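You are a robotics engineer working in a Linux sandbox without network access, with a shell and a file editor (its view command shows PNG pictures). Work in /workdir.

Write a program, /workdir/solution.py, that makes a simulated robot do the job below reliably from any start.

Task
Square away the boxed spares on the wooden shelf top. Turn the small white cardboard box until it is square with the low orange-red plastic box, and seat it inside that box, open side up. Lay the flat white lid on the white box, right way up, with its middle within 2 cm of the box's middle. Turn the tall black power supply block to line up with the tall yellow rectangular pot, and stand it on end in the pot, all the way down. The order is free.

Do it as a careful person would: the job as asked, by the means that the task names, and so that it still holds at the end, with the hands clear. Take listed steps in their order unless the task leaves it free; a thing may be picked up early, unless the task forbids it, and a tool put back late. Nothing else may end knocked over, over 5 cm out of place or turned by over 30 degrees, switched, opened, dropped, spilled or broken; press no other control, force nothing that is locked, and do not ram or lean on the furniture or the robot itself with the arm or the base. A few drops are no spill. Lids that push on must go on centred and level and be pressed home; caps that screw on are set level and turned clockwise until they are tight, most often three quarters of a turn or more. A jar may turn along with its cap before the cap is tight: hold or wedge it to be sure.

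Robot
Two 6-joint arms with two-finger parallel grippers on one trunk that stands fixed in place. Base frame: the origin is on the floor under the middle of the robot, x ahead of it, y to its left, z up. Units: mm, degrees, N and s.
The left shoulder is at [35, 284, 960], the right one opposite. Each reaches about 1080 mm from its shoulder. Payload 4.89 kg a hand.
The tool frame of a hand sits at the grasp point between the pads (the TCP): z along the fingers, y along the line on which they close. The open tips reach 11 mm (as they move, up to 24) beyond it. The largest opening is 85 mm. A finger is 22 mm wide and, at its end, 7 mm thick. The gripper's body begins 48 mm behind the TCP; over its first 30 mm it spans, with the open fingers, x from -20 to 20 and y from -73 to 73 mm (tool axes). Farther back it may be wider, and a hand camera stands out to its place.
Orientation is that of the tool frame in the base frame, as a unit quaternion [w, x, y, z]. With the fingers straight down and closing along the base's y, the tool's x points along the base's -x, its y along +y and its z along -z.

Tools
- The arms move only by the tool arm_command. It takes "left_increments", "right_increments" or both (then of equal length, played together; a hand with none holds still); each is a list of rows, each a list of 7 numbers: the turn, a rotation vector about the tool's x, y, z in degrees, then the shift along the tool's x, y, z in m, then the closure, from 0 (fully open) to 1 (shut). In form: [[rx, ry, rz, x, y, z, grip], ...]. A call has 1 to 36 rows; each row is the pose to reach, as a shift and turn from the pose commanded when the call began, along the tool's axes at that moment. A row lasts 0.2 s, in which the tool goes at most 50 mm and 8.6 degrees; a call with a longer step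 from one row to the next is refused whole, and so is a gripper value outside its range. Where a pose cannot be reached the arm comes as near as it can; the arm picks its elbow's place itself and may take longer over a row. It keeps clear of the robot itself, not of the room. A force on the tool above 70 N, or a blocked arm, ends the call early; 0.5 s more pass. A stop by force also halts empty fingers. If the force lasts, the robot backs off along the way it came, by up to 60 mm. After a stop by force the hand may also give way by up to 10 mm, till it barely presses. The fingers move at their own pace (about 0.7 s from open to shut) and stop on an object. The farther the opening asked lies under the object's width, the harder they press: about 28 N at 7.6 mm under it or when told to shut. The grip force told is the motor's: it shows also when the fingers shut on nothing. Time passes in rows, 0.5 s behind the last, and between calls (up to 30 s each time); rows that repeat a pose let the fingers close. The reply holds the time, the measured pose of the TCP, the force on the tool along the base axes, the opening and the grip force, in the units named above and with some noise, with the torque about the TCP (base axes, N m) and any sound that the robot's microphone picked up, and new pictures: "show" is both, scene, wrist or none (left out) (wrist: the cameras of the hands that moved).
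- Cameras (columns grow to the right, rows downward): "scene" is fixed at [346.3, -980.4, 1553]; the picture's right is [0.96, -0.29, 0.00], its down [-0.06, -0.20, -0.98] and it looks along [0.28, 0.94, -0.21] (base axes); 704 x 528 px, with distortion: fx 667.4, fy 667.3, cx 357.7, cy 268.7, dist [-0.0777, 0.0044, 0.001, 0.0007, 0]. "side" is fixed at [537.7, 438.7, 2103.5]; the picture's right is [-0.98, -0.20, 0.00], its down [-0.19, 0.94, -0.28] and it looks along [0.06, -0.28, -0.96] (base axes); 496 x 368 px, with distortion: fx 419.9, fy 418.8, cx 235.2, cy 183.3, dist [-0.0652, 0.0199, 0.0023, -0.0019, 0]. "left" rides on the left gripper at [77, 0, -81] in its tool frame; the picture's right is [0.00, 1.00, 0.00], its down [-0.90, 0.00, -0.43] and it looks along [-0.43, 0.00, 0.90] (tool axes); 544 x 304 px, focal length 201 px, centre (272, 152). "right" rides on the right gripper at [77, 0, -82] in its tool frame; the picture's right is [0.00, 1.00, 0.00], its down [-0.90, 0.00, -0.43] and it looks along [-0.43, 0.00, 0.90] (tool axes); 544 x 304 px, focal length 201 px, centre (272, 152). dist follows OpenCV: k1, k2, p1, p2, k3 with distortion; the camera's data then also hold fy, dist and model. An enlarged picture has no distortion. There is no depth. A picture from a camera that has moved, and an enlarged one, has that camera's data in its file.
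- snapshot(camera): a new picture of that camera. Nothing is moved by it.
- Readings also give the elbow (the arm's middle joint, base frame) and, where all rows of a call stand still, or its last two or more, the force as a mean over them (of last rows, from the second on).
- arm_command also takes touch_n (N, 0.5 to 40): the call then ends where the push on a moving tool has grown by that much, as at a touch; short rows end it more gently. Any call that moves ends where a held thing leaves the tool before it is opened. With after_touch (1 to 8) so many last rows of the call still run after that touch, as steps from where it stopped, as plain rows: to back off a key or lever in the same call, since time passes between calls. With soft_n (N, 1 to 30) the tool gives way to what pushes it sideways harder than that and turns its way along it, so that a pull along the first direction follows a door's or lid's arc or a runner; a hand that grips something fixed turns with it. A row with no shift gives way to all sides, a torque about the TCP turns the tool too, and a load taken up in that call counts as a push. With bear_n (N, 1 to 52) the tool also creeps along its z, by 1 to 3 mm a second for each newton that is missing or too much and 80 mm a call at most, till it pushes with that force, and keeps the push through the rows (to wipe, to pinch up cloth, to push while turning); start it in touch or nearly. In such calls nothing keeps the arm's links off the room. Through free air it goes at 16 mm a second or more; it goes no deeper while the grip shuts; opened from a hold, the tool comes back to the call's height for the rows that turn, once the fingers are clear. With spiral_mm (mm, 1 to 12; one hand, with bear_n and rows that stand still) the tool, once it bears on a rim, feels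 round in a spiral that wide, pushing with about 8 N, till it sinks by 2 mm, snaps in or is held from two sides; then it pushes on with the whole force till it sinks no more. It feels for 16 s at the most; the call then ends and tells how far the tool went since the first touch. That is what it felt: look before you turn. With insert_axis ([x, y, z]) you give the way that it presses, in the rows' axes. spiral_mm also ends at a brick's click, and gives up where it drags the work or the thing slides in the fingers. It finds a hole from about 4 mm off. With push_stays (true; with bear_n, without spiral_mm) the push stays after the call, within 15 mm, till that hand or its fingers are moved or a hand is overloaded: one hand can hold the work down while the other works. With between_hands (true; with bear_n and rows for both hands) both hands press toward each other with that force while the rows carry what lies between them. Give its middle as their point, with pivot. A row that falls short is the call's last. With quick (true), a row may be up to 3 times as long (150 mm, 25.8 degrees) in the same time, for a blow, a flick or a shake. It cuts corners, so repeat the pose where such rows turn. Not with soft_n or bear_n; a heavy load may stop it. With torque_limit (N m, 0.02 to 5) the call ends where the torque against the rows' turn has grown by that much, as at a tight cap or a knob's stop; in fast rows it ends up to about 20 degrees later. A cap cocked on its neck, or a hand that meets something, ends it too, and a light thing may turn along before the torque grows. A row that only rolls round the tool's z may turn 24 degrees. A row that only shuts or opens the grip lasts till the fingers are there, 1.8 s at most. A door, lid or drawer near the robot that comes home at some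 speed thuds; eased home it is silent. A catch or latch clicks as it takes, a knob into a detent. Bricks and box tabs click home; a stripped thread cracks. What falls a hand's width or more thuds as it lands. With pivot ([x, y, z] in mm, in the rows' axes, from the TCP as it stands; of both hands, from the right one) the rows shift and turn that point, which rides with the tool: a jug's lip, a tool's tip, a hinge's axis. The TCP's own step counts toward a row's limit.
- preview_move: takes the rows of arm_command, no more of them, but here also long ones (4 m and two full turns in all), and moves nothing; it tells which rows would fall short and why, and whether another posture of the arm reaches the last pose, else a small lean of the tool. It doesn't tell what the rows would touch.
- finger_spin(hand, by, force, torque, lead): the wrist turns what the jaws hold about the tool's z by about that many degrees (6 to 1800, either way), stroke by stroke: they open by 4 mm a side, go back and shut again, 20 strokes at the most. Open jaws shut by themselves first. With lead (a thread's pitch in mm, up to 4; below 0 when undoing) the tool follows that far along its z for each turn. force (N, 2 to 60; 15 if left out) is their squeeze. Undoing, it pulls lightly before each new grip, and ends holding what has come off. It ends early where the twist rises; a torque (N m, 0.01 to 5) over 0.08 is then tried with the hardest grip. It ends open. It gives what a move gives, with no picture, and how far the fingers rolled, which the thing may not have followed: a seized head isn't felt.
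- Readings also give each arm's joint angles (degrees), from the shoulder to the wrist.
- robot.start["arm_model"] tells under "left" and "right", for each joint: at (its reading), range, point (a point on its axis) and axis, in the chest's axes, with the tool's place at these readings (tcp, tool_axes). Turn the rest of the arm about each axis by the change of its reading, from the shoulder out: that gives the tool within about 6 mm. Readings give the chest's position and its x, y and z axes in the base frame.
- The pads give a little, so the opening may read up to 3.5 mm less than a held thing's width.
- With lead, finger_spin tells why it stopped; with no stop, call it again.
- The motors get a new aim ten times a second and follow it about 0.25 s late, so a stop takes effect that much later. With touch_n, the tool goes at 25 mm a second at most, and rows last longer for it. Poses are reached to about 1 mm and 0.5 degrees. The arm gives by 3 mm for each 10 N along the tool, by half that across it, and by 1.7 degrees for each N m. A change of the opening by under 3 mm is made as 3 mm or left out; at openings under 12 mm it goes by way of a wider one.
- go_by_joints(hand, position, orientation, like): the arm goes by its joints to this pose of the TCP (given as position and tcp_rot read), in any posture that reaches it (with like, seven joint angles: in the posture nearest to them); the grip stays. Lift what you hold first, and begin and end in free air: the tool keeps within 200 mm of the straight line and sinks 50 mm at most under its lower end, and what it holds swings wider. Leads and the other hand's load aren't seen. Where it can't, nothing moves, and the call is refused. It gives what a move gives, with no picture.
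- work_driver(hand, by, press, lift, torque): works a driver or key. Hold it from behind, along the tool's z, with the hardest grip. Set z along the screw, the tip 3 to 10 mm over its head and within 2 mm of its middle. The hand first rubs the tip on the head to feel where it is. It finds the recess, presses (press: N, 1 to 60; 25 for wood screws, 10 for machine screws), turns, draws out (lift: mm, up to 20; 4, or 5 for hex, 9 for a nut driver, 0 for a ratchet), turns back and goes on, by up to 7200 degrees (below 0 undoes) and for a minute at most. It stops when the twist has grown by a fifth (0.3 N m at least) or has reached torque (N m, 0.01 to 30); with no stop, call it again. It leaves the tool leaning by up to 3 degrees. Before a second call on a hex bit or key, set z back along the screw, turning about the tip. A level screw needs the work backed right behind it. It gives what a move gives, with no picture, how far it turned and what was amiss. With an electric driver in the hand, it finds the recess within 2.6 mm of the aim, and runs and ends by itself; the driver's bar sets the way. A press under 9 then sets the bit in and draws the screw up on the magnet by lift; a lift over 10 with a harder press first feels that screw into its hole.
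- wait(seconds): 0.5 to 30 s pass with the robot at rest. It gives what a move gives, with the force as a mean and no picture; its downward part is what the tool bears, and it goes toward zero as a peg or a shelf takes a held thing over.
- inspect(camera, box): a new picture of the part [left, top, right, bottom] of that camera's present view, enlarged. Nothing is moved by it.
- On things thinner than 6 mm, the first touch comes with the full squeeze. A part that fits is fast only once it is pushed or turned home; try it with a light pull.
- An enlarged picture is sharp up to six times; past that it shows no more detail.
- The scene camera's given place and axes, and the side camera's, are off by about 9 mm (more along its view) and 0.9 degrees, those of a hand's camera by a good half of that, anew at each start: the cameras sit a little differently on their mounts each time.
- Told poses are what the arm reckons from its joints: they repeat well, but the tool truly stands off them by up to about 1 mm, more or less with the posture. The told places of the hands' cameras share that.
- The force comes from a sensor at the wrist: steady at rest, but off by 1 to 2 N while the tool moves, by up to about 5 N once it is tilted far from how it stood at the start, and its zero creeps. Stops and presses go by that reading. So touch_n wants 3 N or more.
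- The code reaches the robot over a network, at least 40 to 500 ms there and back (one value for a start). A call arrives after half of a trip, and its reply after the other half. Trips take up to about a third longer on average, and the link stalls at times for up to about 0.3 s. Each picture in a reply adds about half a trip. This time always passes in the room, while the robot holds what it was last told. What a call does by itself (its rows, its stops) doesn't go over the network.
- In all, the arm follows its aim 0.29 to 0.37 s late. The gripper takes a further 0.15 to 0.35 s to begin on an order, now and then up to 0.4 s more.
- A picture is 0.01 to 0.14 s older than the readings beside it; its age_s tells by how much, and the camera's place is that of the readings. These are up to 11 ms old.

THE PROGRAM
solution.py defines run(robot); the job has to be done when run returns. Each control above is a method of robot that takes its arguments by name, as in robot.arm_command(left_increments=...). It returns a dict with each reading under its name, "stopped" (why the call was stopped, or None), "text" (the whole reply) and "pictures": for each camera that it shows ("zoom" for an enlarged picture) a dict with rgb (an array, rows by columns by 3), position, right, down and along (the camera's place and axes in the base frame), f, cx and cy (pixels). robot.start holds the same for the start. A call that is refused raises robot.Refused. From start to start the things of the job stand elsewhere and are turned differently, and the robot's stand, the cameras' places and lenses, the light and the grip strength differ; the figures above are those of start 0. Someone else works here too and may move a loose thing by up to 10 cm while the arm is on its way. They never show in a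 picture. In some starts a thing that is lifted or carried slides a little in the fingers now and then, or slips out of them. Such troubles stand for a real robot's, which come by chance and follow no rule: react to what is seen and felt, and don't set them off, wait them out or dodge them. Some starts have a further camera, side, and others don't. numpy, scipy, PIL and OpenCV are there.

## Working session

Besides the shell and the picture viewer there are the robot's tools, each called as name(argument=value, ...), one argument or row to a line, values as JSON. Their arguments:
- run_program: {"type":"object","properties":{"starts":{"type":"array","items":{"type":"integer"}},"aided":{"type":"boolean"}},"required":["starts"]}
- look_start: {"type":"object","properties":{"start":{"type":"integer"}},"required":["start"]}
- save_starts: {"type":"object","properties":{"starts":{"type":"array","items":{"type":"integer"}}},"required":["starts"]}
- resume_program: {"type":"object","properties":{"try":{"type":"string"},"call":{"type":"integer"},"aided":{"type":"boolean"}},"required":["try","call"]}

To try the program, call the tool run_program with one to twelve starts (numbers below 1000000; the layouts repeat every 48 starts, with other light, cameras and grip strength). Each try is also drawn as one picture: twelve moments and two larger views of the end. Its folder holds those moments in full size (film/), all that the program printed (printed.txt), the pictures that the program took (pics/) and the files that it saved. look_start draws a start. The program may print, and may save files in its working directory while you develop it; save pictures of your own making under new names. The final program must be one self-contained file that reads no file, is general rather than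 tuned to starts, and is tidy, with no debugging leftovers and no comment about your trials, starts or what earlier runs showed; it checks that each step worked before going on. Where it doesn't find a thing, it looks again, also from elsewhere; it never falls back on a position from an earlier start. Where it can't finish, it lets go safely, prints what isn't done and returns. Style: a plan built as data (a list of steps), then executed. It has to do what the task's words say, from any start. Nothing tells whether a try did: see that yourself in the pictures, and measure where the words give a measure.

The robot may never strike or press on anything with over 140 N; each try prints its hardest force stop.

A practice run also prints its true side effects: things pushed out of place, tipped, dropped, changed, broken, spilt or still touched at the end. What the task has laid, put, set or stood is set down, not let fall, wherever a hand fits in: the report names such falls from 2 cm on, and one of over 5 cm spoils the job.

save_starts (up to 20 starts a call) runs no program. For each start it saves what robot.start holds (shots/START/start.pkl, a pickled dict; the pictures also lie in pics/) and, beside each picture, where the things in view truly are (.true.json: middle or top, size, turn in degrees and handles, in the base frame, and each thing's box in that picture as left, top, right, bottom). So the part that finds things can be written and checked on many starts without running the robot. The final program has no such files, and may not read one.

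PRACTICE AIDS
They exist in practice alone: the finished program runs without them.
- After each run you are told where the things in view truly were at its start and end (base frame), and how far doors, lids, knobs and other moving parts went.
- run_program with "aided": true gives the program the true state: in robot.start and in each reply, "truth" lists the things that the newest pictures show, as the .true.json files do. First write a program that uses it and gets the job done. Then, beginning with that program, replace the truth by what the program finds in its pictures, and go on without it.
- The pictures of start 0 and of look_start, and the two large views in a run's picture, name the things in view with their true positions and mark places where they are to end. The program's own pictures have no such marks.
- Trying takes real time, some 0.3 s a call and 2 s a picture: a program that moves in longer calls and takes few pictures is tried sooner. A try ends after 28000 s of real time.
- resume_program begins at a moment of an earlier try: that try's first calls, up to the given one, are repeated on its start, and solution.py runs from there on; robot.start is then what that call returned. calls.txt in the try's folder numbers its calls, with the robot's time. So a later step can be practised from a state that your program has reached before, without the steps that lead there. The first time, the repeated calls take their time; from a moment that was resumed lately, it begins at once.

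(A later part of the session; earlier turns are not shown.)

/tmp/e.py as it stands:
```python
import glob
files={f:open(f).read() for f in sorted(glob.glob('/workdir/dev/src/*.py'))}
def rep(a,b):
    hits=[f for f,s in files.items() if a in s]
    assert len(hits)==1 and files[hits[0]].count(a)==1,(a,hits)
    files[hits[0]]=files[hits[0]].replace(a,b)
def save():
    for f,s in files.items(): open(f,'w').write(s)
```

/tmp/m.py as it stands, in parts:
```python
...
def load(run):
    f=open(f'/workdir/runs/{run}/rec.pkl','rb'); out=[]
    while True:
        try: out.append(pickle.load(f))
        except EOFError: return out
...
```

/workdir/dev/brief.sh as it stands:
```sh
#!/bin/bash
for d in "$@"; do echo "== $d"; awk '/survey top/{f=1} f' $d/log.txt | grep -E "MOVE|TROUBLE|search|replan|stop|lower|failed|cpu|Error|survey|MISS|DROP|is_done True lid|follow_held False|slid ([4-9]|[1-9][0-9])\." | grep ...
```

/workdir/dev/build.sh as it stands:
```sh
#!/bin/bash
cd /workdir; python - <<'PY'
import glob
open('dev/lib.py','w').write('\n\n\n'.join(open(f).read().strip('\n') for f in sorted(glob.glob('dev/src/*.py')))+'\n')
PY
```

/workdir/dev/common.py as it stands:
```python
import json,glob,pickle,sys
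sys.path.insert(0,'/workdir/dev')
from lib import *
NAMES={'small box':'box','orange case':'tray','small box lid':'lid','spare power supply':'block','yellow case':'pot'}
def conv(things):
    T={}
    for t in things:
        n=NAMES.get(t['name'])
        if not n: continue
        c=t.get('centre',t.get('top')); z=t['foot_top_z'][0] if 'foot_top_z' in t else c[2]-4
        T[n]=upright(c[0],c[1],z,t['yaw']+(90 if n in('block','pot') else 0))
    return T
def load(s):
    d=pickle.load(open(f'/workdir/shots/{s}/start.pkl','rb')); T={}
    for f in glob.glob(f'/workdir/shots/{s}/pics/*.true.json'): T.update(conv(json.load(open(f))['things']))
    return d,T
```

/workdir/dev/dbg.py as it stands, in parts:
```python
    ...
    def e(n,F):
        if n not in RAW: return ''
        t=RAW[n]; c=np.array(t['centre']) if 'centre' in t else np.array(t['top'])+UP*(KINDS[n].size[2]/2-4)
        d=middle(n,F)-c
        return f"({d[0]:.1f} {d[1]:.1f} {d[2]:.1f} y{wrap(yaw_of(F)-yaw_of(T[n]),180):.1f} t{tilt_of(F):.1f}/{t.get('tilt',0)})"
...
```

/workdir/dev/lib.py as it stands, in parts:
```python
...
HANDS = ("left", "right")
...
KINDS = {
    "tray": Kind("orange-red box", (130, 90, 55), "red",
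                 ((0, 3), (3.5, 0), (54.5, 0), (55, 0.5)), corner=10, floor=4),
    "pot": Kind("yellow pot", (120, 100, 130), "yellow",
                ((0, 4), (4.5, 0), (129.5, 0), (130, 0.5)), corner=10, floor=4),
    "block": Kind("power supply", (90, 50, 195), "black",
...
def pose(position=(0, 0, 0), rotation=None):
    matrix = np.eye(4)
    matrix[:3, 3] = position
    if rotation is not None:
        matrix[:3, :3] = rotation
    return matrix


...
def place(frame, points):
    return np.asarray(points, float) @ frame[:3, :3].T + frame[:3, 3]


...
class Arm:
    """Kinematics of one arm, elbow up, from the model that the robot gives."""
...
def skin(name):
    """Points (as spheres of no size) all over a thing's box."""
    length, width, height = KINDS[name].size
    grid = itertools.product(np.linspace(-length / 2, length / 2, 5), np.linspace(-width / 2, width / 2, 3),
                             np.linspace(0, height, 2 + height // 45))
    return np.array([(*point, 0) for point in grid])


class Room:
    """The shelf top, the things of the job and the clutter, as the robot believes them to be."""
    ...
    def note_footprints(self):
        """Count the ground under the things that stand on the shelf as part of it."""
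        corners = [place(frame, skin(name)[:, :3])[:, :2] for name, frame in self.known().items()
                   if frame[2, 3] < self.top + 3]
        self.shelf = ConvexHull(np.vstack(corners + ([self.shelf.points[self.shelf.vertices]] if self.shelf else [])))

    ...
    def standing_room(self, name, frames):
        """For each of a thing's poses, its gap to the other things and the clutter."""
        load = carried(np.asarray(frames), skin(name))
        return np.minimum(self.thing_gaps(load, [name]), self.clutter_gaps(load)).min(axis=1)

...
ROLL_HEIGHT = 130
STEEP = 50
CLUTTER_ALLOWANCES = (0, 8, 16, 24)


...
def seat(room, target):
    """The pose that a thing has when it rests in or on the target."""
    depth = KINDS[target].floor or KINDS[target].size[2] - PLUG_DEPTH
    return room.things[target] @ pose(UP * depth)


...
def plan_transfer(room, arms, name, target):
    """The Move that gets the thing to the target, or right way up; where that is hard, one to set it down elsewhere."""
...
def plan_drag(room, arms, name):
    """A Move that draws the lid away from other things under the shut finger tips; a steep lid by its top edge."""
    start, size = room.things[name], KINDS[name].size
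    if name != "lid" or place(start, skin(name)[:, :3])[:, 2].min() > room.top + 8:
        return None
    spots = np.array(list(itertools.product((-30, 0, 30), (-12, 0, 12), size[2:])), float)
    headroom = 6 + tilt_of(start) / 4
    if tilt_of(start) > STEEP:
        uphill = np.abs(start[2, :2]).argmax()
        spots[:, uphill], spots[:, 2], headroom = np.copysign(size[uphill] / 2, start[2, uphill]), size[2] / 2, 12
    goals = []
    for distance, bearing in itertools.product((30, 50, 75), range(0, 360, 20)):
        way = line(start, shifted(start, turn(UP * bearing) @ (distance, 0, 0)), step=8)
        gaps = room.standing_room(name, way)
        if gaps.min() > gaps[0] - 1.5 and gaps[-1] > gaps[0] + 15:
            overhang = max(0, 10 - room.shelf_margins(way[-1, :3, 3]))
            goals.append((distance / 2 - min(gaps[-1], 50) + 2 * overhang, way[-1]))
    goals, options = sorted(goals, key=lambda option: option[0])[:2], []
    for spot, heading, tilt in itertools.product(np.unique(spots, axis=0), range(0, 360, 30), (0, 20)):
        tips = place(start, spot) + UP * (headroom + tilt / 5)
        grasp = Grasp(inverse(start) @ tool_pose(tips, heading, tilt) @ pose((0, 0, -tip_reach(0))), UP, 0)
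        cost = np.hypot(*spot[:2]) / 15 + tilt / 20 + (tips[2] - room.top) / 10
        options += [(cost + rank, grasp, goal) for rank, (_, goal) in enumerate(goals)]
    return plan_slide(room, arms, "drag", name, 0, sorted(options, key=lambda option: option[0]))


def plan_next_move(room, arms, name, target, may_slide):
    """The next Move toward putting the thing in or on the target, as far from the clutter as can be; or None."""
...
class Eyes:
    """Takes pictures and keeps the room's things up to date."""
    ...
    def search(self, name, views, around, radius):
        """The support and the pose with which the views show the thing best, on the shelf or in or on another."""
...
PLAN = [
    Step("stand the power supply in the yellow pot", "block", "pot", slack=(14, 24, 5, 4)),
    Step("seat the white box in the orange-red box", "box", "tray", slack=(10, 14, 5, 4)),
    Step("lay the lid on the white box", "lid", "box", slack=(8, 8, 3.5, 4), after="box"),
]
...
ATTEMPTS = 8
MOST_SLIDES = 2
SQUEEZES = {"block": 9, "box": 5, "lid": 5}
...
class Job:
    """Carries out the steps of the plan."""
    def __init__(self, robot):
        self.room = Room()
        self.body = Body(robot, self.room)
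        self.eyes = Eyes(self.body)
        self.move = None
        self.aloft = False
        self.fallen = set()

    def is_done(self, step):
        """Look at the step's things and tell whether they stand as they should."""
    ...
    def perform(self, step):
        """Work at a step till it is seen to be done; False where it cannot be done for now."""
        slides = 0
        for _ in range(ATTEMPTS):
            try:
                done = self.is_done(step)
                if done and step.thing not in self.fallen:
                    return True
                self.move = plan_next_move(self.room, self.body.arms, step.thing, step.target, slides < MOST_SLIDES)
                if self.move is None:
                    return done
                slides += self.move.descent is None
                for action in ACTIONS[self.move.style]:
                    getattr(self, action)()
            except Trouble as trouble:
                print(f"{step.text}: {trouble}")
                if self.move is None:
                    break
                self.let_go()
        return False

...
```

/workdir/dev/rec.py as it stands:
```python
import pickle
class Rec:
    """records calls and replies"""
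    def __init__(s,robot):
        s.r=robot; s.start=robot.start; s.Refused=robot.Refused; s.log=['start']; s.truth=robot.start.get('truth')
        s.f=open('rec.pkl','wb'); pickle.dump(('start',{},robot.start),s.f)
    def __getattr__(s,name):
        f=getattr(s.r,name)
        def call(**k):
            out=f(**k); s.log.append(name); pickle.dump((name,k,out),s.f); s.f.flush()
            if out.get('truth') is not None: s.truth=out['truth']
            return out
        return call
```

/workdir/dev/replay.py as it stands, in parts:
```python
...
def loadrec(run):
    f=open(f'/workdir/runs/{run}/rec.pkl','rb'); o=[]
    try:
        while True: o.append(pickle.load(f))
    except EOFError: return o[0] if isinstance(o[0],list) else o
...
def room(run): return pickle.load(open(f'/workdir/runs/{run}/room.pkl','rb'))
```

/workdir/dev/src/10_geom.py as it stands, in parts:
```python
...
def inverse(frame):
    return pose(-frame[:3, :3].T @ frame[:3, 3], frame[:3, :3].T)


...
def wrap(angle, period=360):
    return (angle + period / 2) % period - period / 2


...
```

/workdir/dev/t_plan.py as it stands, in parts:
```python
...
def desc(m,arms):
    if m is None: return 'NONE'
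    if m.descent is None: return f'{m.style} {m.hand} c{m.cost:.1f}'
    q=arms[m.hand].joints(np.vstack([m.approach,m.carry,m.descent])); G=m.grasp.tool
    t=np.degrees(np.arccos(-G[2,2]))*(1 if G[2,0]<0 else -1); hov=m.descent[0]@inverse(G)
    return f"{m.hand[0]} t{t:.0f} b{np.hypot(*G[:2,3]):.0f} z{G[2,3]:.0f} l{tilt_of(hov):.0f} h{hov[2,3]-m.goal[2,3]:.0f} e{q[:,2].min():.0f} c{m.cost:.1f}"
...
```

```bash
cd /workdir; W=200 dev/brief.sh runs/038_start102 runs/038_start103 runs/038_start105 runs/038_start106 runs/038_start104 runs/038_start107 | cut -c1-200
```

```text
== runs/038_start102
#48 survey top 1100.0 t=96.9
MOVE lift box  tilt 0 tray l t-20 b0 z79 l0 h79 e36 c1.5 allow 0
#111 lower [-0.8  1.  -0.2]
MOVE drag lid  tilt 0 None drag left c1.7 allow 0
MOVE drag lid  tilt 0 None drag left c1.7 allow 0
MOVE drag lid  tilt 0 None drag left c1.7 allow 0
MOVE drag lid  tilt 0 None drag left c1.7 allow 0
MOVE drag lid  tilt 0 None drag left c1.7 allow 0
MOVE drag lid  tilt 0 None drag left c1.7 allow 0
#291 check MISS {'lid'} lrssdd lid s0.06/198.0 d3.0(-8.4 -17.0 1100.3) box s0.85/92.0 d1.1(1.3 -0.8 0.2) ev0.53 plugTrue
#297 check MISS {'lid'} lrsd lid s0.06/238.0 d1.9(-8.2 -18.2 1100.3) ev0.72 plugTrue
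#301 search lid 0.40 (262.7 -454.0 1197.5)
#303 check MISS {'lid'} sd lid s0.53/128.0 d3.0(265.5 -454.8 1193.7) ev0.49 plugFalse
#309 search lid 0.56 (170.9 99.1 1100.3)
#309 check MISS {'lid'}  lid s0.00/0.0 d28.3(170.9 99.1 1100.3) ev1.00 plugNone
#315 search lid 0.41 (-284.1 -222.4 1100.3)
#316 check MISS {'lid'} s lid s0.33/54.0 d10.2(-284.3 -221.8 1100.3) ev0.95 plugNone
#322 search lid 0.50 (272.6 -464.4 1190.5)
#324 check MISS {'lid'} sd lid s0.42/74.0 d4.5(273.9 -464.5 1189.7) ev0.38 plugTrue
#330 search lid 0.56 (255.5 -454.0 1216.0)
#332 check MISS {'lid'} sd lid s0.48/125.0 d2.2(259.5 -455.6 1216.3) ev0.38 plugTrue
#338 search lid 0.59 (270.9 -461.2 1184.1)
#342 check MISS {'lid'} lrsd lid s0.64/62.0 d1.8(276.7 -461.2 1181.6) ev0.40 plugTrue
#348 search lid 0.47 (270.4 -462.7 1186.9)
#351 check MISS {'lid'} lsd lid s0.57/93.0 d2.0(272.2 -457.2 1180.6) ev0.37 plugFalse
     #352 stop stopped in row 20 (left hand): the arm was blocked (arm near the other arm)
#352 aim failed
#357 search lid 0.49 (268.7 -462.2 1184.1)
#361 check MISS {'lid'} lrsd lid s0.69/121.0 d1.3(276.2 -460.1 1182.0) ev0.40 plugTrue
#361 find_again TROUBLE cannot find the white lid
#361 is_done TROUBLE cannot find the white lid
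cpu 696 pics 249 rss 396
== runs/038_start103
#46 survey top 1100.6 t=93.9
MOVE lift box  tilt 0 tray l t25 b0 z79 l0 h79 e38 c1.5 allow 0
#116 lower [0.  0.1 0. ]
MOVE drag lid  tilt 0 None drag left c1.7 allow 0
MOVE drag lid  tilt 0 None drag left c1.7 allow 0
MOVE drag lid  tilt 0 None drag left c1.7 allow 0
MOVE drag lid  tilt 0 None drag left c1.7 allow 0
MOVE drag lid  tilt 0 None drag left c1.7 allow 0
MOVE drag lid  tilt 0 None drag left c1.7 allow 0
cpu 726 pics 188 rss 390
== runs/038_start105
#49 survey top 1100.1 t=90.9
MOVE lift box  tilt 0 tray l t55 b30 z77 l0 h79 e83 c5.0 allow 0
#104 lower [-0.1  0.  -0.3]
MOVE drag lid  tilt 0 None drag left c1.7 allow 0
MOVE drag lid  tilt 0 None drag left c1.7 allow 0
MOVE drag lid  tilt 0 None drag left c1.7 allow 0
MOVE drag lid  tilt 0 None drag left c1.7 allow 0
MOVE drag lid  tilt 0 None drag left c1.7 allow 0
MOVE drag lid  tilt 0 None drag left c1.7 allow 0
cpu 742 pics 180 rss 399
== runs/038_start106
#48 survey top 1100.0 t=100.7
MOVE lift box  tilt 0 tray l t20 b0 z79 l0 h79 e32 c1.4 allow 0
#114 lower [ 0.3  0.4 -0.6]
#123 check MISS {'lid'} lrd lid s0.00/0.0 d28.3(0.6 -0.8 0.5) box s0.93/137.0 d0.7(0.0 -1.4 1.0) ev1.00 plugNone
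MOVE drag lid  tilt 0 None drag left c1.7 allow 0
#138 check MISS {'lid'} lrd lid s0.05/140.0 d1.6(59.5 -15.8 1.0) ev0.45 plugNone
#138 approach TROUBLE the white lid is not seen as it was
#146 check MISS {'lid'} lrdd lid s0.02/168.0 d3.0(55.9 -16.7 1.0) box s0.80/39.0 d0.9(0.2 -1.0 1.0) ev0.44 plugNone
#151 check MISS {'lid'} lrd lid s0.01/192.0 d4.1(59.4 -11.4 1.0) ev0.42 plugNone
#154 search lid 0.95 (0.1 -1.0 1.0)
MOVE drag lid  tilt 0 None drag left c1.7 allow 0
MOVE drag lid  tilt 0 None drag left c1.7 allow 0
MOVE drag lid  tilt 0 None drag left c1.7 allow 0
MOVE drag lid  tilt 0 None drag left c1.7 allow 0
#249 check MISS {'lid'} lrdd lid s0.05/166.0 d4.5(11.7 -39.2 1101.3) box s0.80/39.0 d1.1(-0.4 -0.6 1.3) ev0.58 plugTrue
#254 check MISS {'lid'} lrd lid s0.01/189.0 d3.6(5.8 -35.6 1101.3) ev0.72 plugTrue
#257 search lid 0.87 (362.0 -347.6 1214.0)
#258 check MISS {'lid'} d lid s0.81/64.0 d8.5(364.0 -348.4 1219.8) ev0.65 UP plugTrue
#263 search lid 0.73 (364.2 -344.2 1192.7)
#266 check MISS {'lid'} lrd lid s0.85/55.0 d3.6(365.5 -344.1 1186.9) ev0.39 UP plugTrue
#271 search lid 0.73 (364.2 -344.2 1192.7)
#272 check MISS {'lid'} d lid s0.74/36.0 d8.6(364.2 -348.3 1191.2) ev0.54 UP plugTrue
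#277 search lid 0.77 (364.2 -347.8 1189.3)
#280 check MISS {'lid'} lrd lid s0.82/90.0 d2.5(366.0 -345.0 1184.7) ev0.41 UP plugTrue
#285 search lid 0.79 (365.0 -345.8 1185.0)
#286 check MISS {'lid'} d lid s0.74/28.0 d9.4(365.0 -345.1 1185.0) ev0.52 UP plugTrue
#291 search lid 0.77 (363.9 -347.8 1189.6)
#294 check MISS {'lid'} lrd lid s0.83/102.0 d2.0(365.9 -345.1 1187.8) ev0.38 UP plugTrue
#299 search lid 0.79 (364.1 -345.1 1191.8)
#300 check MISS {'lid'} d lid s0.75/38.0 d8.4(364.4 -348.1 1191.0) ev0.52 UP plugTrue
#305 search lid 0.64 (363.1 -348.5 1187.8)
#308 check MISS {'lid'} lrd lid s0.82/78.0 d2.7(366.6 -344.5 1186.5) ev0.40 UP plugTrue
#308 find_again TROUBLE cannot find the white lid
#308 is_done TROUBLE cannot find the white lid
cpu 716 pics 200 rss 396
== runs/038_start104
#49 survey top 1099.6 t=83.7
MOVE lift box  tilt 0 tray r t25 b0 z79 l0 h79 e33 c1.5 allow 0
#107 lower [ 0.5  0.1 -0.2]
MOVE lift lid  tilt 0 box l t40 b4 z24 l0 h36 e23 c6.1 allow 0
#206 lower [-1.6  1.   6.7]
#214 is_done True lid true [ 0.6 -0.8  0. ] y0 t0 seen [0.3 0.  0.1] t0.2
#222 is_done True lid true [ 0.6 -0.8  0. ] y0 t0 seen [ 0.5  0.1 -0. ] t0.3
cpu 33 pics 158 rss 398
== runs/038_start107
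#32 survey top 1099.3 t=71.3
MOVE lift box  tilt 0 tray r t-30 b15 z79 l0 h79 e63 c3.0 allow 0
#105 lower [-0.3  0.4  0.1]
MOVE lift lid  tilt 0 box r t-30 b0 z24 l0 h36 e63 c7.4 allow 0
#118 aim failed
#159 lower [-0.2  0.9  6.1]
#165 is_done True lid true [0. 0. 0.] y-1 t0 seen [-0.3 -0.4  0.3] t0.5
#169 is_done True lid true [0. 0. 0.] y-1 t0 seen [-0.3 -0.3  0.4] t0.6
cpu 40 pics 111 rss 364
```

View /workdir/runs/038_start106/film.png

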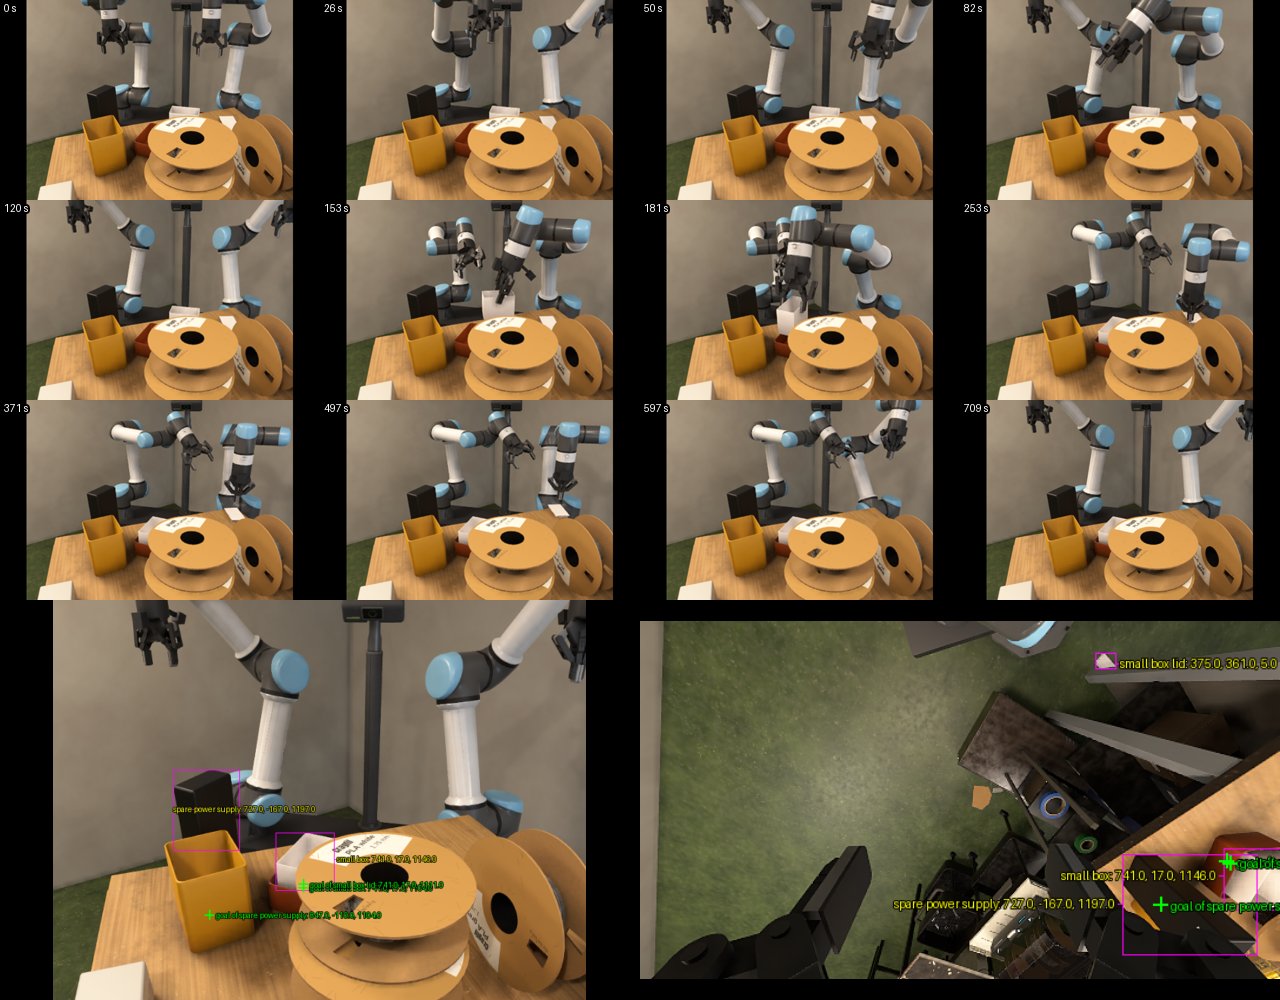

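```bash
cd /workdir; cat > /tmp/p1.py <<'E'
import sys; sys.path.insert(0,'/workdir/dev')
from replay import *
import lib,time
from t_plan import desc
from multiprocessing import Pool
def f(a):
    run,bias=a
    start=pickle.load(open(f'/workdir/runs/{run}/rec.pkl','rb'))[2]
    arms={h:Arm(start,h) for h in HANDS}
    r=Room(); r.things,r.clutter,r.top,_=room(run); r.note_footprints()
    r.things['box']=seat(r,'tray')
    o=lib.seat; lib.seat=lambda room,t: o(room,t)@pose(bias if t=='box' else (0,0,0))
    m=plan_transfer(r,arms,'lid','box'); lib.seat=o
    return run,bias,m and desc(m,arms)
with Pool(4) as p:
    for o in p.map(f,[(r,b) for r in ('038_start102','038_start103','038_start105','038_start106') for b in ((0,0,0),(0,1,0),(0,2.2,0))]): print(o)
E
nproc; time python /tmp/p1.py
```

```text
2
('038_start102', (0, 0, 0), 'l t15 b4 z24 l0 h36 e31 c2.6')
('038_start102', (0, 1, 0), 'l t15 b4 z24 l0 h36 e31 c2.6')
('038_start102', (0, 2.2, 0), None)
('038_start103', (0, 0, 0), 'l t20 b4 z24 l0 h36 e32 c2.4')
('038_start103', (0, 1, 0), 'l t20 b4 z24 l0 h36 e32 c2.4')
('038_start103', (0, 2.2, 0), None)
('038_start105', (0, 0, 0), 'l t15 b4 z24 l0 h36 e36 c2.2')
('038_start105', (0, 1, 0), 'l t15 b4 z24 l0 h36 e36 c2.2')
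('038_start105', (0, 2.2, 0), None)
('038_start106', (0, 0, 0), 'l t20 b4 z24 l0 h36 e37 c2.5')
('038_start106', (0, 1, 0), 'l t20 b4 z24 l0 h36 e36 c2.5')
('038_start106', (0, 2.2, 0), None)
real	0m44.601s
user	1m22.396s
sys	0m0.294s
```

```bash
cd /workdir; python - <<'E'
exec(open('/tmp/e.py').read())
rep("STEEP = 50\n","STEEP = 50\nCROWDED = 45\n")
rep("""    if name != "lid" or place(start, skin(name)[:, :3])[:, 2].min() > room.top + 8:
        return None
""","""    on_shelf = place(start, skin(name)[:, :3])[:, 2].min() < room.top + 8
    if name != "lid" or not on_shelf or room.standing_room(name, [start])[0] > CROWDED:
        return None
""")
rep("""        slides = 0
        for _ in range(ATTEMPTS):""","""        for _ in range(ATTEMPTS):""")
rep("""                self.move = plan_next_move(self.room, self.body.arms, step.thing, step.target, slides < MOST_SLIDES)
""","""                slides = self.slides_in_a_row[step.thing]
                self.move = plan_next_move(self.room, self.body.arms, step.thing, step.target, slides < MOST_SLIDES)
""")
rep("""                slides += self.move.descent is None
""","""                self.slides_in_a_row[step.thing] = slides + 1 if self.move.descent is None else 0
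""")
rep("""        self.fallen = set()
""","""        self.fallen = set()
        self.slides_in_a_row = dict.fromkeys(KINDS, 0)
""")
rep("MOST_SLIDES = 2","MOST_SLIDES = 3")
save()
E
dev/build.sh; python dev/lint.py dev/lib.py; cat > solution.py <<'E'
import sys; sys.path.insert(0,'/workdir/dev')
import dbg, lib, random
def run(robot):
    r=random.Random(int(abs(robot.start['left_position'][0])*10))
    bias=r.choice([(2.5,0,0),(-2.5,0,0),(0,2.2,0),(0,-2.2,0),(2,2,0),(-2.5,-1,0)])
    print('bias',bias)
    fh=lib.Eyes.follow_held
    def follow_held(s,hand,name,in_hand,target):
        if name!='lid': return fh(s,hand,name,in_hand,target)
        g,ok=fh(s,hand,name,in_hand,target)
        return lib.pose(bias)@g,ok
    lib.Eyes.follow_held=follow_held
    sg=lib.stretch_gap
    def stretch_gap(room,arm,others,name,tools,opening,grasp=None,beside=()):
        return sg(room,arm,others,name,tools,opening+6*(name=='lid'),grasp,beside)
    lib.stretch_gap=stretch_gap
    lib.PLAN[:]=lib.PLAN[1:]
    dbg.run(robot)
E
```

```text
unused top run
undefined set()
long []
```

run_program(
  starts=[102,103,105,106],
  aided=true,
)

```text
start 102: the program ran to its end; ended at 1001 s after 759 calls; force stops 0; side effects: white box lid was dropped, not set down; picture: runs/039_start102/film.png
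truly, at the start (base frame, mm): small box middle [560.0, 163.0, 1142.0], turned -2.0 degrees; orange case top [706.0, -14.0, 1104.0], turned 124.0 degrees; small box lid middle [564.0, 377.0, 1105.0], turned 15.0 degrees; spare power supply middle [832.0, -107.0, 1197.0], turned -82.0 degrees; plastic box middle [706.0, -14.0, 1127.0], turned 124.0 degrees
truly, at the end (base frame, mm): small box middle [705.0, -17.0, 1146.0], turned 124.0 degrees; orange case top [704.0, -18.0, 1104.0], turned 124.0 degrees; small box lid middle [803.0, -23.0, 1105.0], turned -53.0 degrees; spare power supply middle [832.0, -107.0, 1197.0], turned -82.0 degrees
bias (2, 2, 0)
lay the lid on the white box: the white lid does not go all the way down
lay the lid on the white box: the white lid is not seen as it was
lay the lid on the white box: the white lid is not seen as it was
lay the lid on the white box: the white lid is not seen as it was
lay the lid on the white box: the white lid is not seen as it was
lay the lid on the white box: the white lid is not seen as it was
lay the lid on the white box: the white lid is not seen as it was
lay the lid on the white box: the left hand did not get there: stopped in row 13 (left hand): the force on the tool changed by as much as was asked; the commanded pose now lies on the row's line, as far along as the tool got
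lay the lid on the white box: the left hand did not get there: stopped in row 12 (left hand): the force on the tool changed by as much as was asked; the commanded pose now lies on the row's line, as far along as the tool got
lay the lid on the white box: the white lid is not seen as it was
lay the lid on the white box: the left hand did not get there: stopped in row 13 (left hand): the force on the tool changed by as much as was asked; the commanded pose now lies on the row's line, as far along as the tool got
Not done: lay the lid on the white box.

start 103: the program ran to its end; ended at 815 s after 755 calls; force stops 0; side effects: white box lid was dropped, not set down; picture: runs/039_start103/film.png
truly, at the start (base frame, mm): small box middle [608.0, 89.0, 1142.0], turned -80.0 degrees; orange case top [766.0, 26.0, 1104.0], turned -33.0 degrees; small box lid middle [655.0, 287.0, 1105.0], turned 15.0 degrees; spare power supply middle [785.0, -165.0, 1197.0], turned 11.0 degrees; yellow case top [915.0, -114.0, 1104.0], turned 131.0 degrees
truly, at the end (base frame, mm): small box middle [764.0, 26.0, 1146.0], turned -33.0 degrees; orange case top [765.0, 26.0, 1104.0], turned -33.0 degrees; small box lid middle [704.0, -25.0, 1105.0], turned -33.0 degrees; spare power supply middle [785.0, -165.0, 1197.0], turned 11.0 degrees; yellow case top [915.0, -114.0, 1104.0], turned 131.0 degrees
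bias (2, 2, 0)
seat the white box in the orange-red box: the white box is not seen as it was
lay the lid on the white box: the white lid does not go all the way down
lay the lid on the white box: no way to put the white lid down as it is held
lay the lid on the white box: no way to put the white lid down as it is held
lay the lid on the white box: no way to put the white lid down as it is held
lay the lid on the white box: the grip on the white lid is not right
lay the lid on the white box: the white lid is not seen as it was
lay the lid on the white box: the white lid is not seen as it was
lay the lid on the white box: the white lid is not seen as it was
no free way for the right hand
Not done: lay the lid on the white box.

start 105: the program ran to its end; ended at 434 s after 444 calls; force stops 0; side effects: none; picture: runs/039_start105/film.png
truly, at the start (base frame, mm): small box middle [786.0, 146.0, 1142.0], turned 137.0 degrees; orange case top [684.0, -21.0, 1104.0], turned -8.0 degrees; small box lid middle [643.0, 332.0, 1105.0], turned 15.0 degrees; spare power supply middle [788.0, -131.0, 1197.0], turned 144.0 degrees; yellow case top [910.0, -3.0, 1104.0], turned -45.0 degrees; plastic box middle [684.0, -21.0, 1127.0], turned -8.0 degrees
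truly, at the end (base frame, mm): small box middle [684.0, -20.0, 1146.0], turned 173.0 degrees; orange case top [684.0, -21.0, 1104.0], turned -8.0 degrees; small box lid middle [680.0, -27.0, 1194.0], turned -4.0 degrees; spare power supply middle [788.0, -131.0, 1197.0], turned 144.0 degrees; yellow case top [910.0, -3.0, 1104.0], turned -45.0 degrees
bias (0, 2.2, 0)
Not done: lay the lid on the white box.

start 106: the program ran to its end; ended at 1706 s after 1312 calls; force stops 0; side effects: none; picture: runs/039_start106/film.png
truly, at the start (base frame, mm): small box middle [608.0, 99.0, 1142.0], turned -89.0 degrees; orange case top [741.0, 17.0, 1104.0], turned -9.0 degrees; small box lid middle [535.0, 272.0, 1105.0], turned 15.0 degrees; spare power supply middle [727.0, -167.0, 1197.0], turned -107.0 degrees; yellow case top [847.0, -110.0, 1104.0], turned -50.0 degrees
truly, at the end (base frame, mm): small box middle [738.0, 13.0, 1146.0], turned -8.0 degrees; orange case top [740.0, 14.0, 1104.0], turned -8.0 degrees; small box lid middle [736.0, 118.0, 1105.0], turned -47.0 degrees; spare power supply middle [727.0, -167.0, 1197.0], turned -107.0 degrees; yellow case top [847.0, -110.0, 1104.0], turned -50.0 degrees
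bias (0, -2.2, 0)
seat the white box in the orange-red box: the white box is not seen as it was
lay the lid on the white box: the white lid does not go all the way down
lay the lid on the white box: the left hand did not get there: it fell short
lay the lid on the white box: the grip on the white lid is not right
lay the lid on the white box: the left hand did not get there: stopped in row 11 (left hand): the force on the tool changed by as much as was asked; the commanded pose now lies on the row's line, as far along as the tool got
lay the lid on the white box: the grip on the white lid is not right
lay the lid on the white box: the white lid is not seen as it was
lay the lid on the white box: the white lid is not seen as it was
lay the lid on the white box: the grip on the white lid is not right
lay the lid on the white box: the grip on the white lid is not right
lay the lid on the white box: no way to put the white lid down as it is held
lay the lid on the white box: no way to put the white lid down as it is held
lay the lid on the white box: the white lid does not go all the way down
lay the lid on the white box: the left hand did not get there: stopped in row 11 (left hand): the force on the tool changed by as much as was asked; the commanded pose now lies on the row's line, as far along as the tool got
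lay the lid on the white box: the left hand did not get there: stopped in row 11 (left hand): the force on the tool changed by as much as was asked; the commanded pose now lies on the row's line, as far along as the tool got
lay the lid on the white box: the left hand did not get there: stopped in row 11 (left hand): the force on the tool changed by as much as was asked; the commanded pose now lies on the row's line, as far along as the tool got
lay the lid on the white box: the left hand did not get there: stopped in row 11 (left hand): the force on the tool changed by as much as was asked; the commanded pose now lies on the row's line, as far along as the tool got
lay the lid on the white box: the grip on the white lid is not right
lay the lid on the white box: the white lid is not seen as it was
Not done: lay the lid on the white box.
```

```bash
cd /workdir; cat > /tmp/l2.py <<'E'
import sys; sys.path.insert(0,'/workdir/dev')
from replay import *
run=sys.argv[1]; log=loadrec(run); L=open(f'/workdir/runs/{run}/log.txt').read().split('\n')
import re
tr={}; first=next(i for i,l in enumerate(L) if l.startswith('MOVE lift lid'))
i0=int(re.search(r'#(\d+)',L[first+1]).group(1)); n_=0
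for i,(n,k,o) in enumerate(log):
    for t in o.get('truth') or []:
        if t['name'] in NAMES: tr[NAMES[t['name']]]=t
    if i<i0 or n!='arm_command': continue
    B=conv(tr.values())['box']; c=place(inverse(B),tr['lid']['centre'])-UP*82.5
    if np.linalg.norm(c[:2])<30:
        h='left' if 'left_increments' in k else 'right'
        print(i,h[0],len(k[h+'_increments']),'lid',c.round(1),'yaw',round(wrap(tr['lid']['yaw']-tr['box']['yaw'],180),1),'tilt',tr['lid'].get('tilt'),tr['box'].get('tilt'),tr['box']['centre'],'w',o[h+'_gripper_width'],'F',o[h+'_force'],'STOP' if o.get('stopped') else '')
        n_+=1
        if n_>int(sys.argv[2]): break
E
python /tmp/l2.py 039_start105 45; W=150 dev/brief.sh runs/039_start105 | tail -22; python /tmp/l2.py 039_start102 40
```

```text
155 l 4 lid [  5.7 -26.5  36.5] yaw 1.0 tilt 1 0 [684.0, -20.0, 1146.0] w 60.1 F [0.0, 0.5, 0.0] 
160 l 4 lid [-1.  -0.1 36.5] yaw 1.0 tilt 1 0 [684.0, -20.0, 1146.0] w 60.1 F [0.2, 1.0, -0.4] 
165 l 3 lid [ 0.4 -3.  36.5] yaw 1.0 tilt 1 0 [684.0, -20.0, 1146.0] w 60.1 F [0.0, 0.7, -0.2] 
170 l 2 lid [ 0.4 -3.  35.5] yaw 1.0 tilt 1 0 [684.0, -20.0, 1146.0] w 60.1 F [-0.6, 0.4, -0.2] 
175 l 2 lid [ 0.4 -3.  36.5] yaw 2.0 tilt 2 0 [684.0, -20.0, 1146.0] w 60.1 F [-0.2, 0.2, -0.1] 
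180 l 1 lid [ 0.6 -4.  34.5] yaw 2.0 tilt 1 0 [684.0, -20.0, 1146.0] w 60.1 F [-0.2, 0.4, 0.2] 
185 l 13 lid [ 0.6 -4.   8.5] yaw 2.0 tilt 1 0 [684.0, -20.0, 1146.0] w 60.1 F [0.3, 0.3, 1.8] STOP
189 l 5 lid [ 0.5 -4.  35.5] yaw 2.0 tilt 2 0 [684.0, -20.0, 1146.0] w 60.1 F [-0.1, 0.4, -0.3] 
194 l 2 lid [ 0.6 -5.  35.5] yaw 3.0 tilt 2 0 [684.0, -20.0, 1146.0] w 60.1 F [-0.4, 0.6, -0.6] 
199 l 13 lid [-0.2 -6.1  8.5] yaw 4.0 tilt 2 0 [683.0, -20.0, 1146.0] w 60.1 F [0.1, 0.5, 2.1] STOP
203 l 5 lid [-0.3 -6.1 35.5] yaw 3.0 tilt 2 0 [683.0, -20.0, 1146.0] w 60.1 F [0.3, 0.5, -0.4] 
208 l 1 lid [-0.4 -5.1 35.5] yaw 3.0 tilt 2 0 [683.0, -20.0, 1146.0] w 60.1 F [-0.2, 0.7, -0.1] 
213 l 1 lid [-0.1 -7.1 36.5] yaw 3.0 tilt 2 0 [683.0, -20.0, 1146.0] w 60.1 F [0.1, 0.8, -0.6] 
218 l 2 lid [-1.1 -7.2 34.5] yaw 3.0 tilt 3 0 [683.0, -20.0, 1146.0] w 60.1 F [-0.3, 0.5, 0.1] 
223 l 1 lid [ -1.6 -11.3  34.5] yaw 3.0 tilt 3 0 [683.0, -20.0, 1146.0] w 60.1 F [-0.2, 0.3, -0.4] 
228 l 13 lid [ -0.4 -11.2   8.5] yaw 4.0 tilt 3 0 [683.0, -20.0, 1146.0] w 60.1 F [-0.2, 0.6, 2.1] STOP
232 l 5 lid [ -0.5 -12.2  33.5] yaw 3.0 tilt 3 0 [683.0, -20.0, 1146.0] w 60.1 F [-0.3, 1.0, -0.5] 
237 l 1 lid [ -1.3 -14.3  34.5] yaw 3.0 tilt 3 0 [683.0, -20.0, 1146.0] w 60.1 F [-0.3, 0.4, -0.3] 
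242 l 1 lid [ -0.  -16.1  34.5] yaw 3.0 tilt 3 0 [683.0, -20.0, 1146.0] w 60.1 F [-0.4, 0.3, 0.0] 
247 l 1 lid [ -0.7 -19.2  34.5] yaw 3.0 tilt 3 0 [683.0, -20.0, 1146.0] w 60.1 F [-0.5, 0.5, 0.1] 
252 l 1 lid [ -1.4 -21.3  33.5] yaw 2.0 tilt 3 0 [683.0, -20.0, 1146.0] w 60.1 F [-0.4, 0.4, -0.4] 
257 l 13 lid [ -2.7 -23.6   7.5] yaw 4.0 tilt 3 0 [683.0, -20.0, 1146.0] w 60.1 F [-0.7, 0.6, 1.2] STOP
262 l 5 lid [ -0.8 -23.3  33.5] yaw 3.0 tilt 3 0 [683.0, -20.0, 1146.0] w 60.1 F [-0.2, 0.8, -0.3] 
267 l 1 lid [  0.6 -26.2  34.5] yaw 3.0 tilt 3 0 [683.0, -20.0, 1146.0] w 60.1 F [-0.1, 0.4, -0.3] 
271 l 6 lid [  5.9 -27.4  72.5] yaw 4.0 tilt 3 0 [683.0, -20.0, 1146.0] w 60.1 F [0.1, 0.7, -0.6] 
374 l 5 lid [  5.  -28.6  57.5] yaw 0.0 tilt 0 0 [683.0, -20.0, 1146.0] w 60.1 F [-1.2, 2.8, 0.1] 
379 l 4 lid [-2.  -0.3 35.5] yaw 1.0 tilt 1 0 [683.0, -20.0, 1146.0] w 60.1 F [-0.8, 2.1, -0.1] 
384 l 3 lid [-0.6  4.  36.5] yaw 2.0 tilt 1 0 [683.0, -20.0, 1146.0] w 60.1 F [-0.6, 1.9, 0.3] 
389 l 2 lid [-0.7  5.  36.5] yaw 2.0 tilt 1 0 [683.0, -20.0, 1146.0] w 60.1 F [-0.6, 2.2, 0.6] 
394 l 2 lid [ 0.3  5.1 37.5] yaw 3.0 tilt 2 0 [683.0, -20.0, 1146.0] w 60.1 F [-0.8, 2.3, 0.3] 
399 l 2 lid [-0.8  5.9 38.5] yaw 3.0 tilt 3 0 [683.0, -20.0, 1146.0] w 60.1 F [-1.0, 2.4, 0.4] 
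404 l 14 lid [0.  8.1 8.5] yaw 2.0 tilt 2 0 [684.0, -20.0, 1146.0] w 60.1 F [-0.6, 1.7, 1.5] STOP
409 l 4 lid [3.1 7.4 8.5] yaw 2.0 tilt 2 0 [684.0, -20.0, 1146.0] w 60.1 F [-1.0, 2.2, 0.1] 
410 l 1 lid [3.1 7.4 7.5] yaw 3.0 tilt 0 0 [684.0, -20.0, 1146.0] w 74.9 F [-1.0, 2.0, 0.6] 
412 l 8 lid [3.1 7.4 7.5] yaw 3.0 tilt 0 0 [684.0, -20.0, 1146.0] w 74.9 F [-1.1, 1.9, 0.2] 
417 l 7 lid [3.1 7.4 7.5] yaw 3.0 tilt 0 0 [684.0, -20.0, 1146.0] w 74.9 F [-0.4, 1.7, -0.9] 
418 r 13 lid [3.1 7.4 7.5] yaw 3.0 tilt 0 0 [684.0, -20.0, 1146.0] w 74.9 F [0.9, 0.0, 0.5] 
443 l 17 lid [3.1 7.4 7.5] yaw 3.0 tilt 0 0 [684.0, -20.0, 1146.0] w 74.9 F [-0.1, 0.3, 0.5] 
444 r 16 lid [3.1 7.4 7.5] yaw 3.0 tilt 0 0 [684.0, -20.0, 1146.0] w 74.9 F [0.2, 0.1, -0.2] 
== runs/039_start105
#49 survey top 1100.1 t=88.2
MOVE lift box  tilt 0 tray l t55 b30 z77 l0 h79 e83 c5.0 allow 0
#110 lower [-0.2  0.2 -0. ]
MOVE lift lid  tilt 0 box l t15 b4 z24 l0 h36 e36 c2.2 allow 0
#270 follow_held True lrd lid s0.23/134.0 d2.3(0.6 -29.6 -10.6) box s0.66/19.0 d1.1(0.4 -3.7 0.8) -> (2.9 -30.3 -36.6) slid 39.4 1.4
#270 replan l t13 b32 z60 l0 h36 e24 c2.2
#280 follow_held True lrsd lid s0.21/163.0 d2.8(12.4 -34.9 -48.4) box s0.79/40.0 d0.8(0.3 -3.4 0.8) -> (5.9 -34.5 -76.5) slid 39.9 1.4
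#280 replan l t15 b38 z100 l0 h36 e17 c2.2
#298 lower [-2.1  0.  -4.9]
#305 check MISS {'lid', 'box'} lrsd lid s0.80/114.0 d1.2(12.4 -108.9 80.1) box s0.50/18.0 d1.1(0.6 -4.0 0.8) ev0.58 plugTrue
#311 check MISS {'lid'} lrsd lid s0.79/61.0 d3.7(14.1 -113.7 79.2) box s0.81/44.0 d0.9(0.3 -2.5 0.9) ev0.47 plugTrue
#315 search lid 0.77 (-1.1 -3.8 0.7)
MOVE turn over lid UP tilt 180 None r t45 b50 z24 l112 h93 e60 c17.4 allow 0
MOVE lift lid  tilt 0 box l t45 b50 z24 l0 h36 e81 c13.4 allow 0
#408 lower [-0.4 -0.5  3.3]
#416 check MISS {'lid'} lrsd lid s0.54/242.0 d0.9(1.9 5.6 -1.8) box s0.78/36.0 d0.8(-0.0 0.1 0.8) ev0.97 plugFalse
cpu 61 pics 320 rss 398
163 l 4 lid [13.6 -3.1 38.5] yaw -1.0 tilt 0 0 [706.0, -13.0, 1146.0] w 60.1 F [0.0, 0.1, -0.1] 
167 l 3 lid [ 0.   0.  37.5] yaw -1.0 tilt 0 0 [706.0, -13.0, 1146.0] w 60.1 F [-0.3, 0.6, 0.4] 
171 l 3 lid [-3.1 -2.8 36.5] yaw 0.0 tilt 1 0 [706.0, -13.0, 1146.0] w 60.1 F [0.1, -0.3, 1.0] 
175 l 1 lid [-2.2 -3.3 36.5] yaw 1.0 tilt 1 0 [706.0, -13.0, 1146.0] w 60.1 F [-0.5, -0.2, 0.5] 
179 l 13 lid [-2.2 -3.3  8.5] yaw 1.0 tilt 1 0 [706.0, -13.0, 1146.0] w 60.1 F [0.3, -0.4, 1.8] STOP
183 l 5 lid [-3.1 -2.8 36.5] yaw 1.0 tilt 2 0 [706.0, -13.0, 1146.0] w 60.1 F [0.0, 0.1, 0.5] 
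187 l 2 lid [-3.1 -2.8 36.5] yaw 1.0 tilt 1 0 [706.0, -13.0, 1146.0] w 60.1 F [-0.4, 0.0, -0.1] 
191 l 1 lid [-2.2 -3.3 36.5] yaw 0.0 tilt 1 0 [706.0, -13.0, 1146.0] w 60.1 F [-0.4, -0.2, -0.1] 
195 l 2 lid [-2.2 -3.3 36.5] yaw 1.0 tilt 1 0 [706.0, -13.0, 1146.0] w 60.1 F [-0.3, -0.4, 0.2] 
199 l 13 lid [-2.8 -4.1  8.5] yaw 1.0 tilt 1 0 [706.0, -13.0, 1146.0] w 60.1 F [0.7, 0.7, 2.3] STOP
203 l 5 lid [-3.6 -3.6 35.5] yaw 1.0 tilt 2 0 [706.0, -13.0, 1146.0] w 60.1 F [-0.2, -0.2, 0.5] 
207 l 1 lid [-2.2 -3.3 36.5] yaw 1.0 tilt 1 0 [706.0, -13.0, 1146.0] w 60.1 F [0.1, -0.3, 0.4] 
211 l 1 lid [-3.1 -2.8 36.5] yaw 1.0 tilt 1 0 [706.0, -13.0, 1146.0] w 60.1 F [-0.2, -0.4, -0.1] 
215 l 1 lid [-3.1 -2.8 35.5] yaw 2.0 tilt 1 0 [706.0, -13.0, 1146.0] w 60.1 F [0.1, 0.4, 0.5] 
219 l 1 lid [-1.7 -2.5 36.5] yaw 1.0 tilt 1 0 [706.0, -13.0, 1146.0] w 60.1 F [-0.2, -0.1, 0.7] 
223 l 13 lid [-2.5 -1.9  8.5] yaw 1.0 tilt 1 0 [706.0, -13.0, 1146.0] w 60.1 F [-0.4, 0.8, 1.1] STOP
227 l 5 lid [-3.1 -2.8 35.5] yaw 1.0 tilt 2 0 [706.0, -13.0, 1146.0] w 60.1 F [-0.1, 0.2, 0.3] 
231 l 2 lid [-2.2 -3.3 36.5] yaw 2.0 tilt 1 0 [706.0, -13.0, 1146.0] w 60.1 F [-0.1, -0.2, -0.1] 
235 l 2 lid [-2.2 -3.3 36.5] yaw 1.0 tilt 1 0 [706.0, -13.0, 1146.0] w 60.1 F [0.2, 0.0, 0.5] 
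239 l 13 lid [-4.5 -3.   8.5] yaw 1.0 tilt 1 0 [706.0, -13.0, 1146.0] w 60.1 F [0.3, -0.2, 2.0] STOP
243 l 5 lid [-3.6 -3.6 35.5] yaw 1.0 tilt 1 0 [706.0, -13.0, 1146.0] w 60.1 F [0.2, 0.2, 0.0] 
247 l 1 lid [-2.2 -3.3 36.5] yaw 2.0 tilt 1 0 [706.0, -13.0, 1146.0] w 60.1 F [-0.6, -0.4, -0.4] 
251 l 1 lid [-2.2 -3.3 36.5] yaw 2.0 tilt 1 0 [706.0, -13.0, 1146.0] w 60.1 F [-0.6, -0.5, -0.3] 
255 l 13 lid [-0.8 -3.   7.5] yaw 2.0 tilt 1 0 [706.0, -13.0, 1146.0] w 60.1 F [-0.3, 0.2, 2.2] STOP
259 l 5 lid [-2.2 -3.3 36.5] yaw 2.0 tilt 2 0 [706.0, -13.0, 1146.0] w 60.1 F [-0.1, -0.2, 0.2] 
584 l 3 lid [-1.2 -8.9 34.5] yaw 4.0 tilt 0 0 [705.0, -17.0, 1146.0] w 60.7 F [-0.2, -0.1, -0.2] 
589 l 2 lid [-1.6  4.7 35.5] yaw 3.0 tilt 0 0 [705.0, -17.0, 1146.0] w 60.7 F [0.3, -0.3, 0.3] 
594 l 4 lid [-3.6 -7.2 34.5] yaw 1.0 tilt 0 0 [705.0, -17.0, 1146.0] w 60.7 F [0.1, -0.7, -0.2] 
599 l 1 lid [-3.4 -8.6 33.5] yaw 0.0 tilt 1 0 [705.0, -17.0, 1146.0] w 60.7 F [-0.2, -0.4, 0.1] 
604 l 2 lid [-5.3 -9.7 33.5] yaw 0.0 tilt 0 0 [705.0, -17.0, 1146.0] w 60.7 F [-0.2, 0.0, -0.5] 
609 l 1 lid [ -7.8 -11.6  34.5] yaw 0.0 tilt 0 0 [705.0, -17.0, 1146.0] w 60.7 F [-0.1, -0.2, -0.5] 
614 l 13 lid [ -9.5 -14.1   7.5] yaw 0.0 tilt 1 0 [705.0, -17.0, 1146.0] w 60.7 F [-0.4, -0.4, 1.2] STOP
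619 l 5 lid [ -9.5 -14.1  33.5] yaw 0.0 tilt 0 0 [705.0, -17.0, 1146.0] w 60.7 F [0.2, 0.3, -0.9] 
624 l 2 lid [-12.  -16.   35.5] yaw 0.0 tilt 0 0 [705.0, -17.0, 1146.0] w 60.7 F [-0.2, 0.1, -0.3] 
629 l 1 lid [-13.7 -18.5  33.5] yaw 1.0 tilt 0 0 [705.0, -17.0, 1146.0] w 60.7 F [0.9, 0.1, 0.3] 
634 l 1 lid [-16.2 -20.4  34.5] yaw 0.0 tilt 0 0 [705.0, -17.0, 1146.0] w 60.7 F [0.1, -0.3, -0.9] 
639 l 1 lid [-17.3 -22.1  34.5] yaw 0.0 tilt 0 0 [705.0, -17.0, 1146.0] w 60.7 F [-0.2, -0.1, -0.4] 
```

```bash
cd /workdir; rm -rf runs/03[89]*/pics runs/039*/rec.pkl; cat > solution.py <<'E'
import sys; sys.path.insert(0,'/workdir/dev')
import dbg, lib, random, numpy as np
def run(robot):
    r=random.Random(int(abs(robot.start['left_position'][0])*10))
    bias=r.choice([(2.5,0),(-2.5,0),(0,2.2),(0,-2.2),(2,2),(-2.5,-1)])
    print('bias',bias)
    lower=lib.Job.lower; steps=np.array(lib.SIDESTEPS,float)
    def low(s):
        lib.SIDESTEPS=steps+np.array(bias)*(s.move.target=='box')
        return lower(s)
    lib.Job.lower=low
    lib.PLAN[:]=lib.PLAN[1:]
    dbg.run(robot)
E
```

```text
(no output)
```

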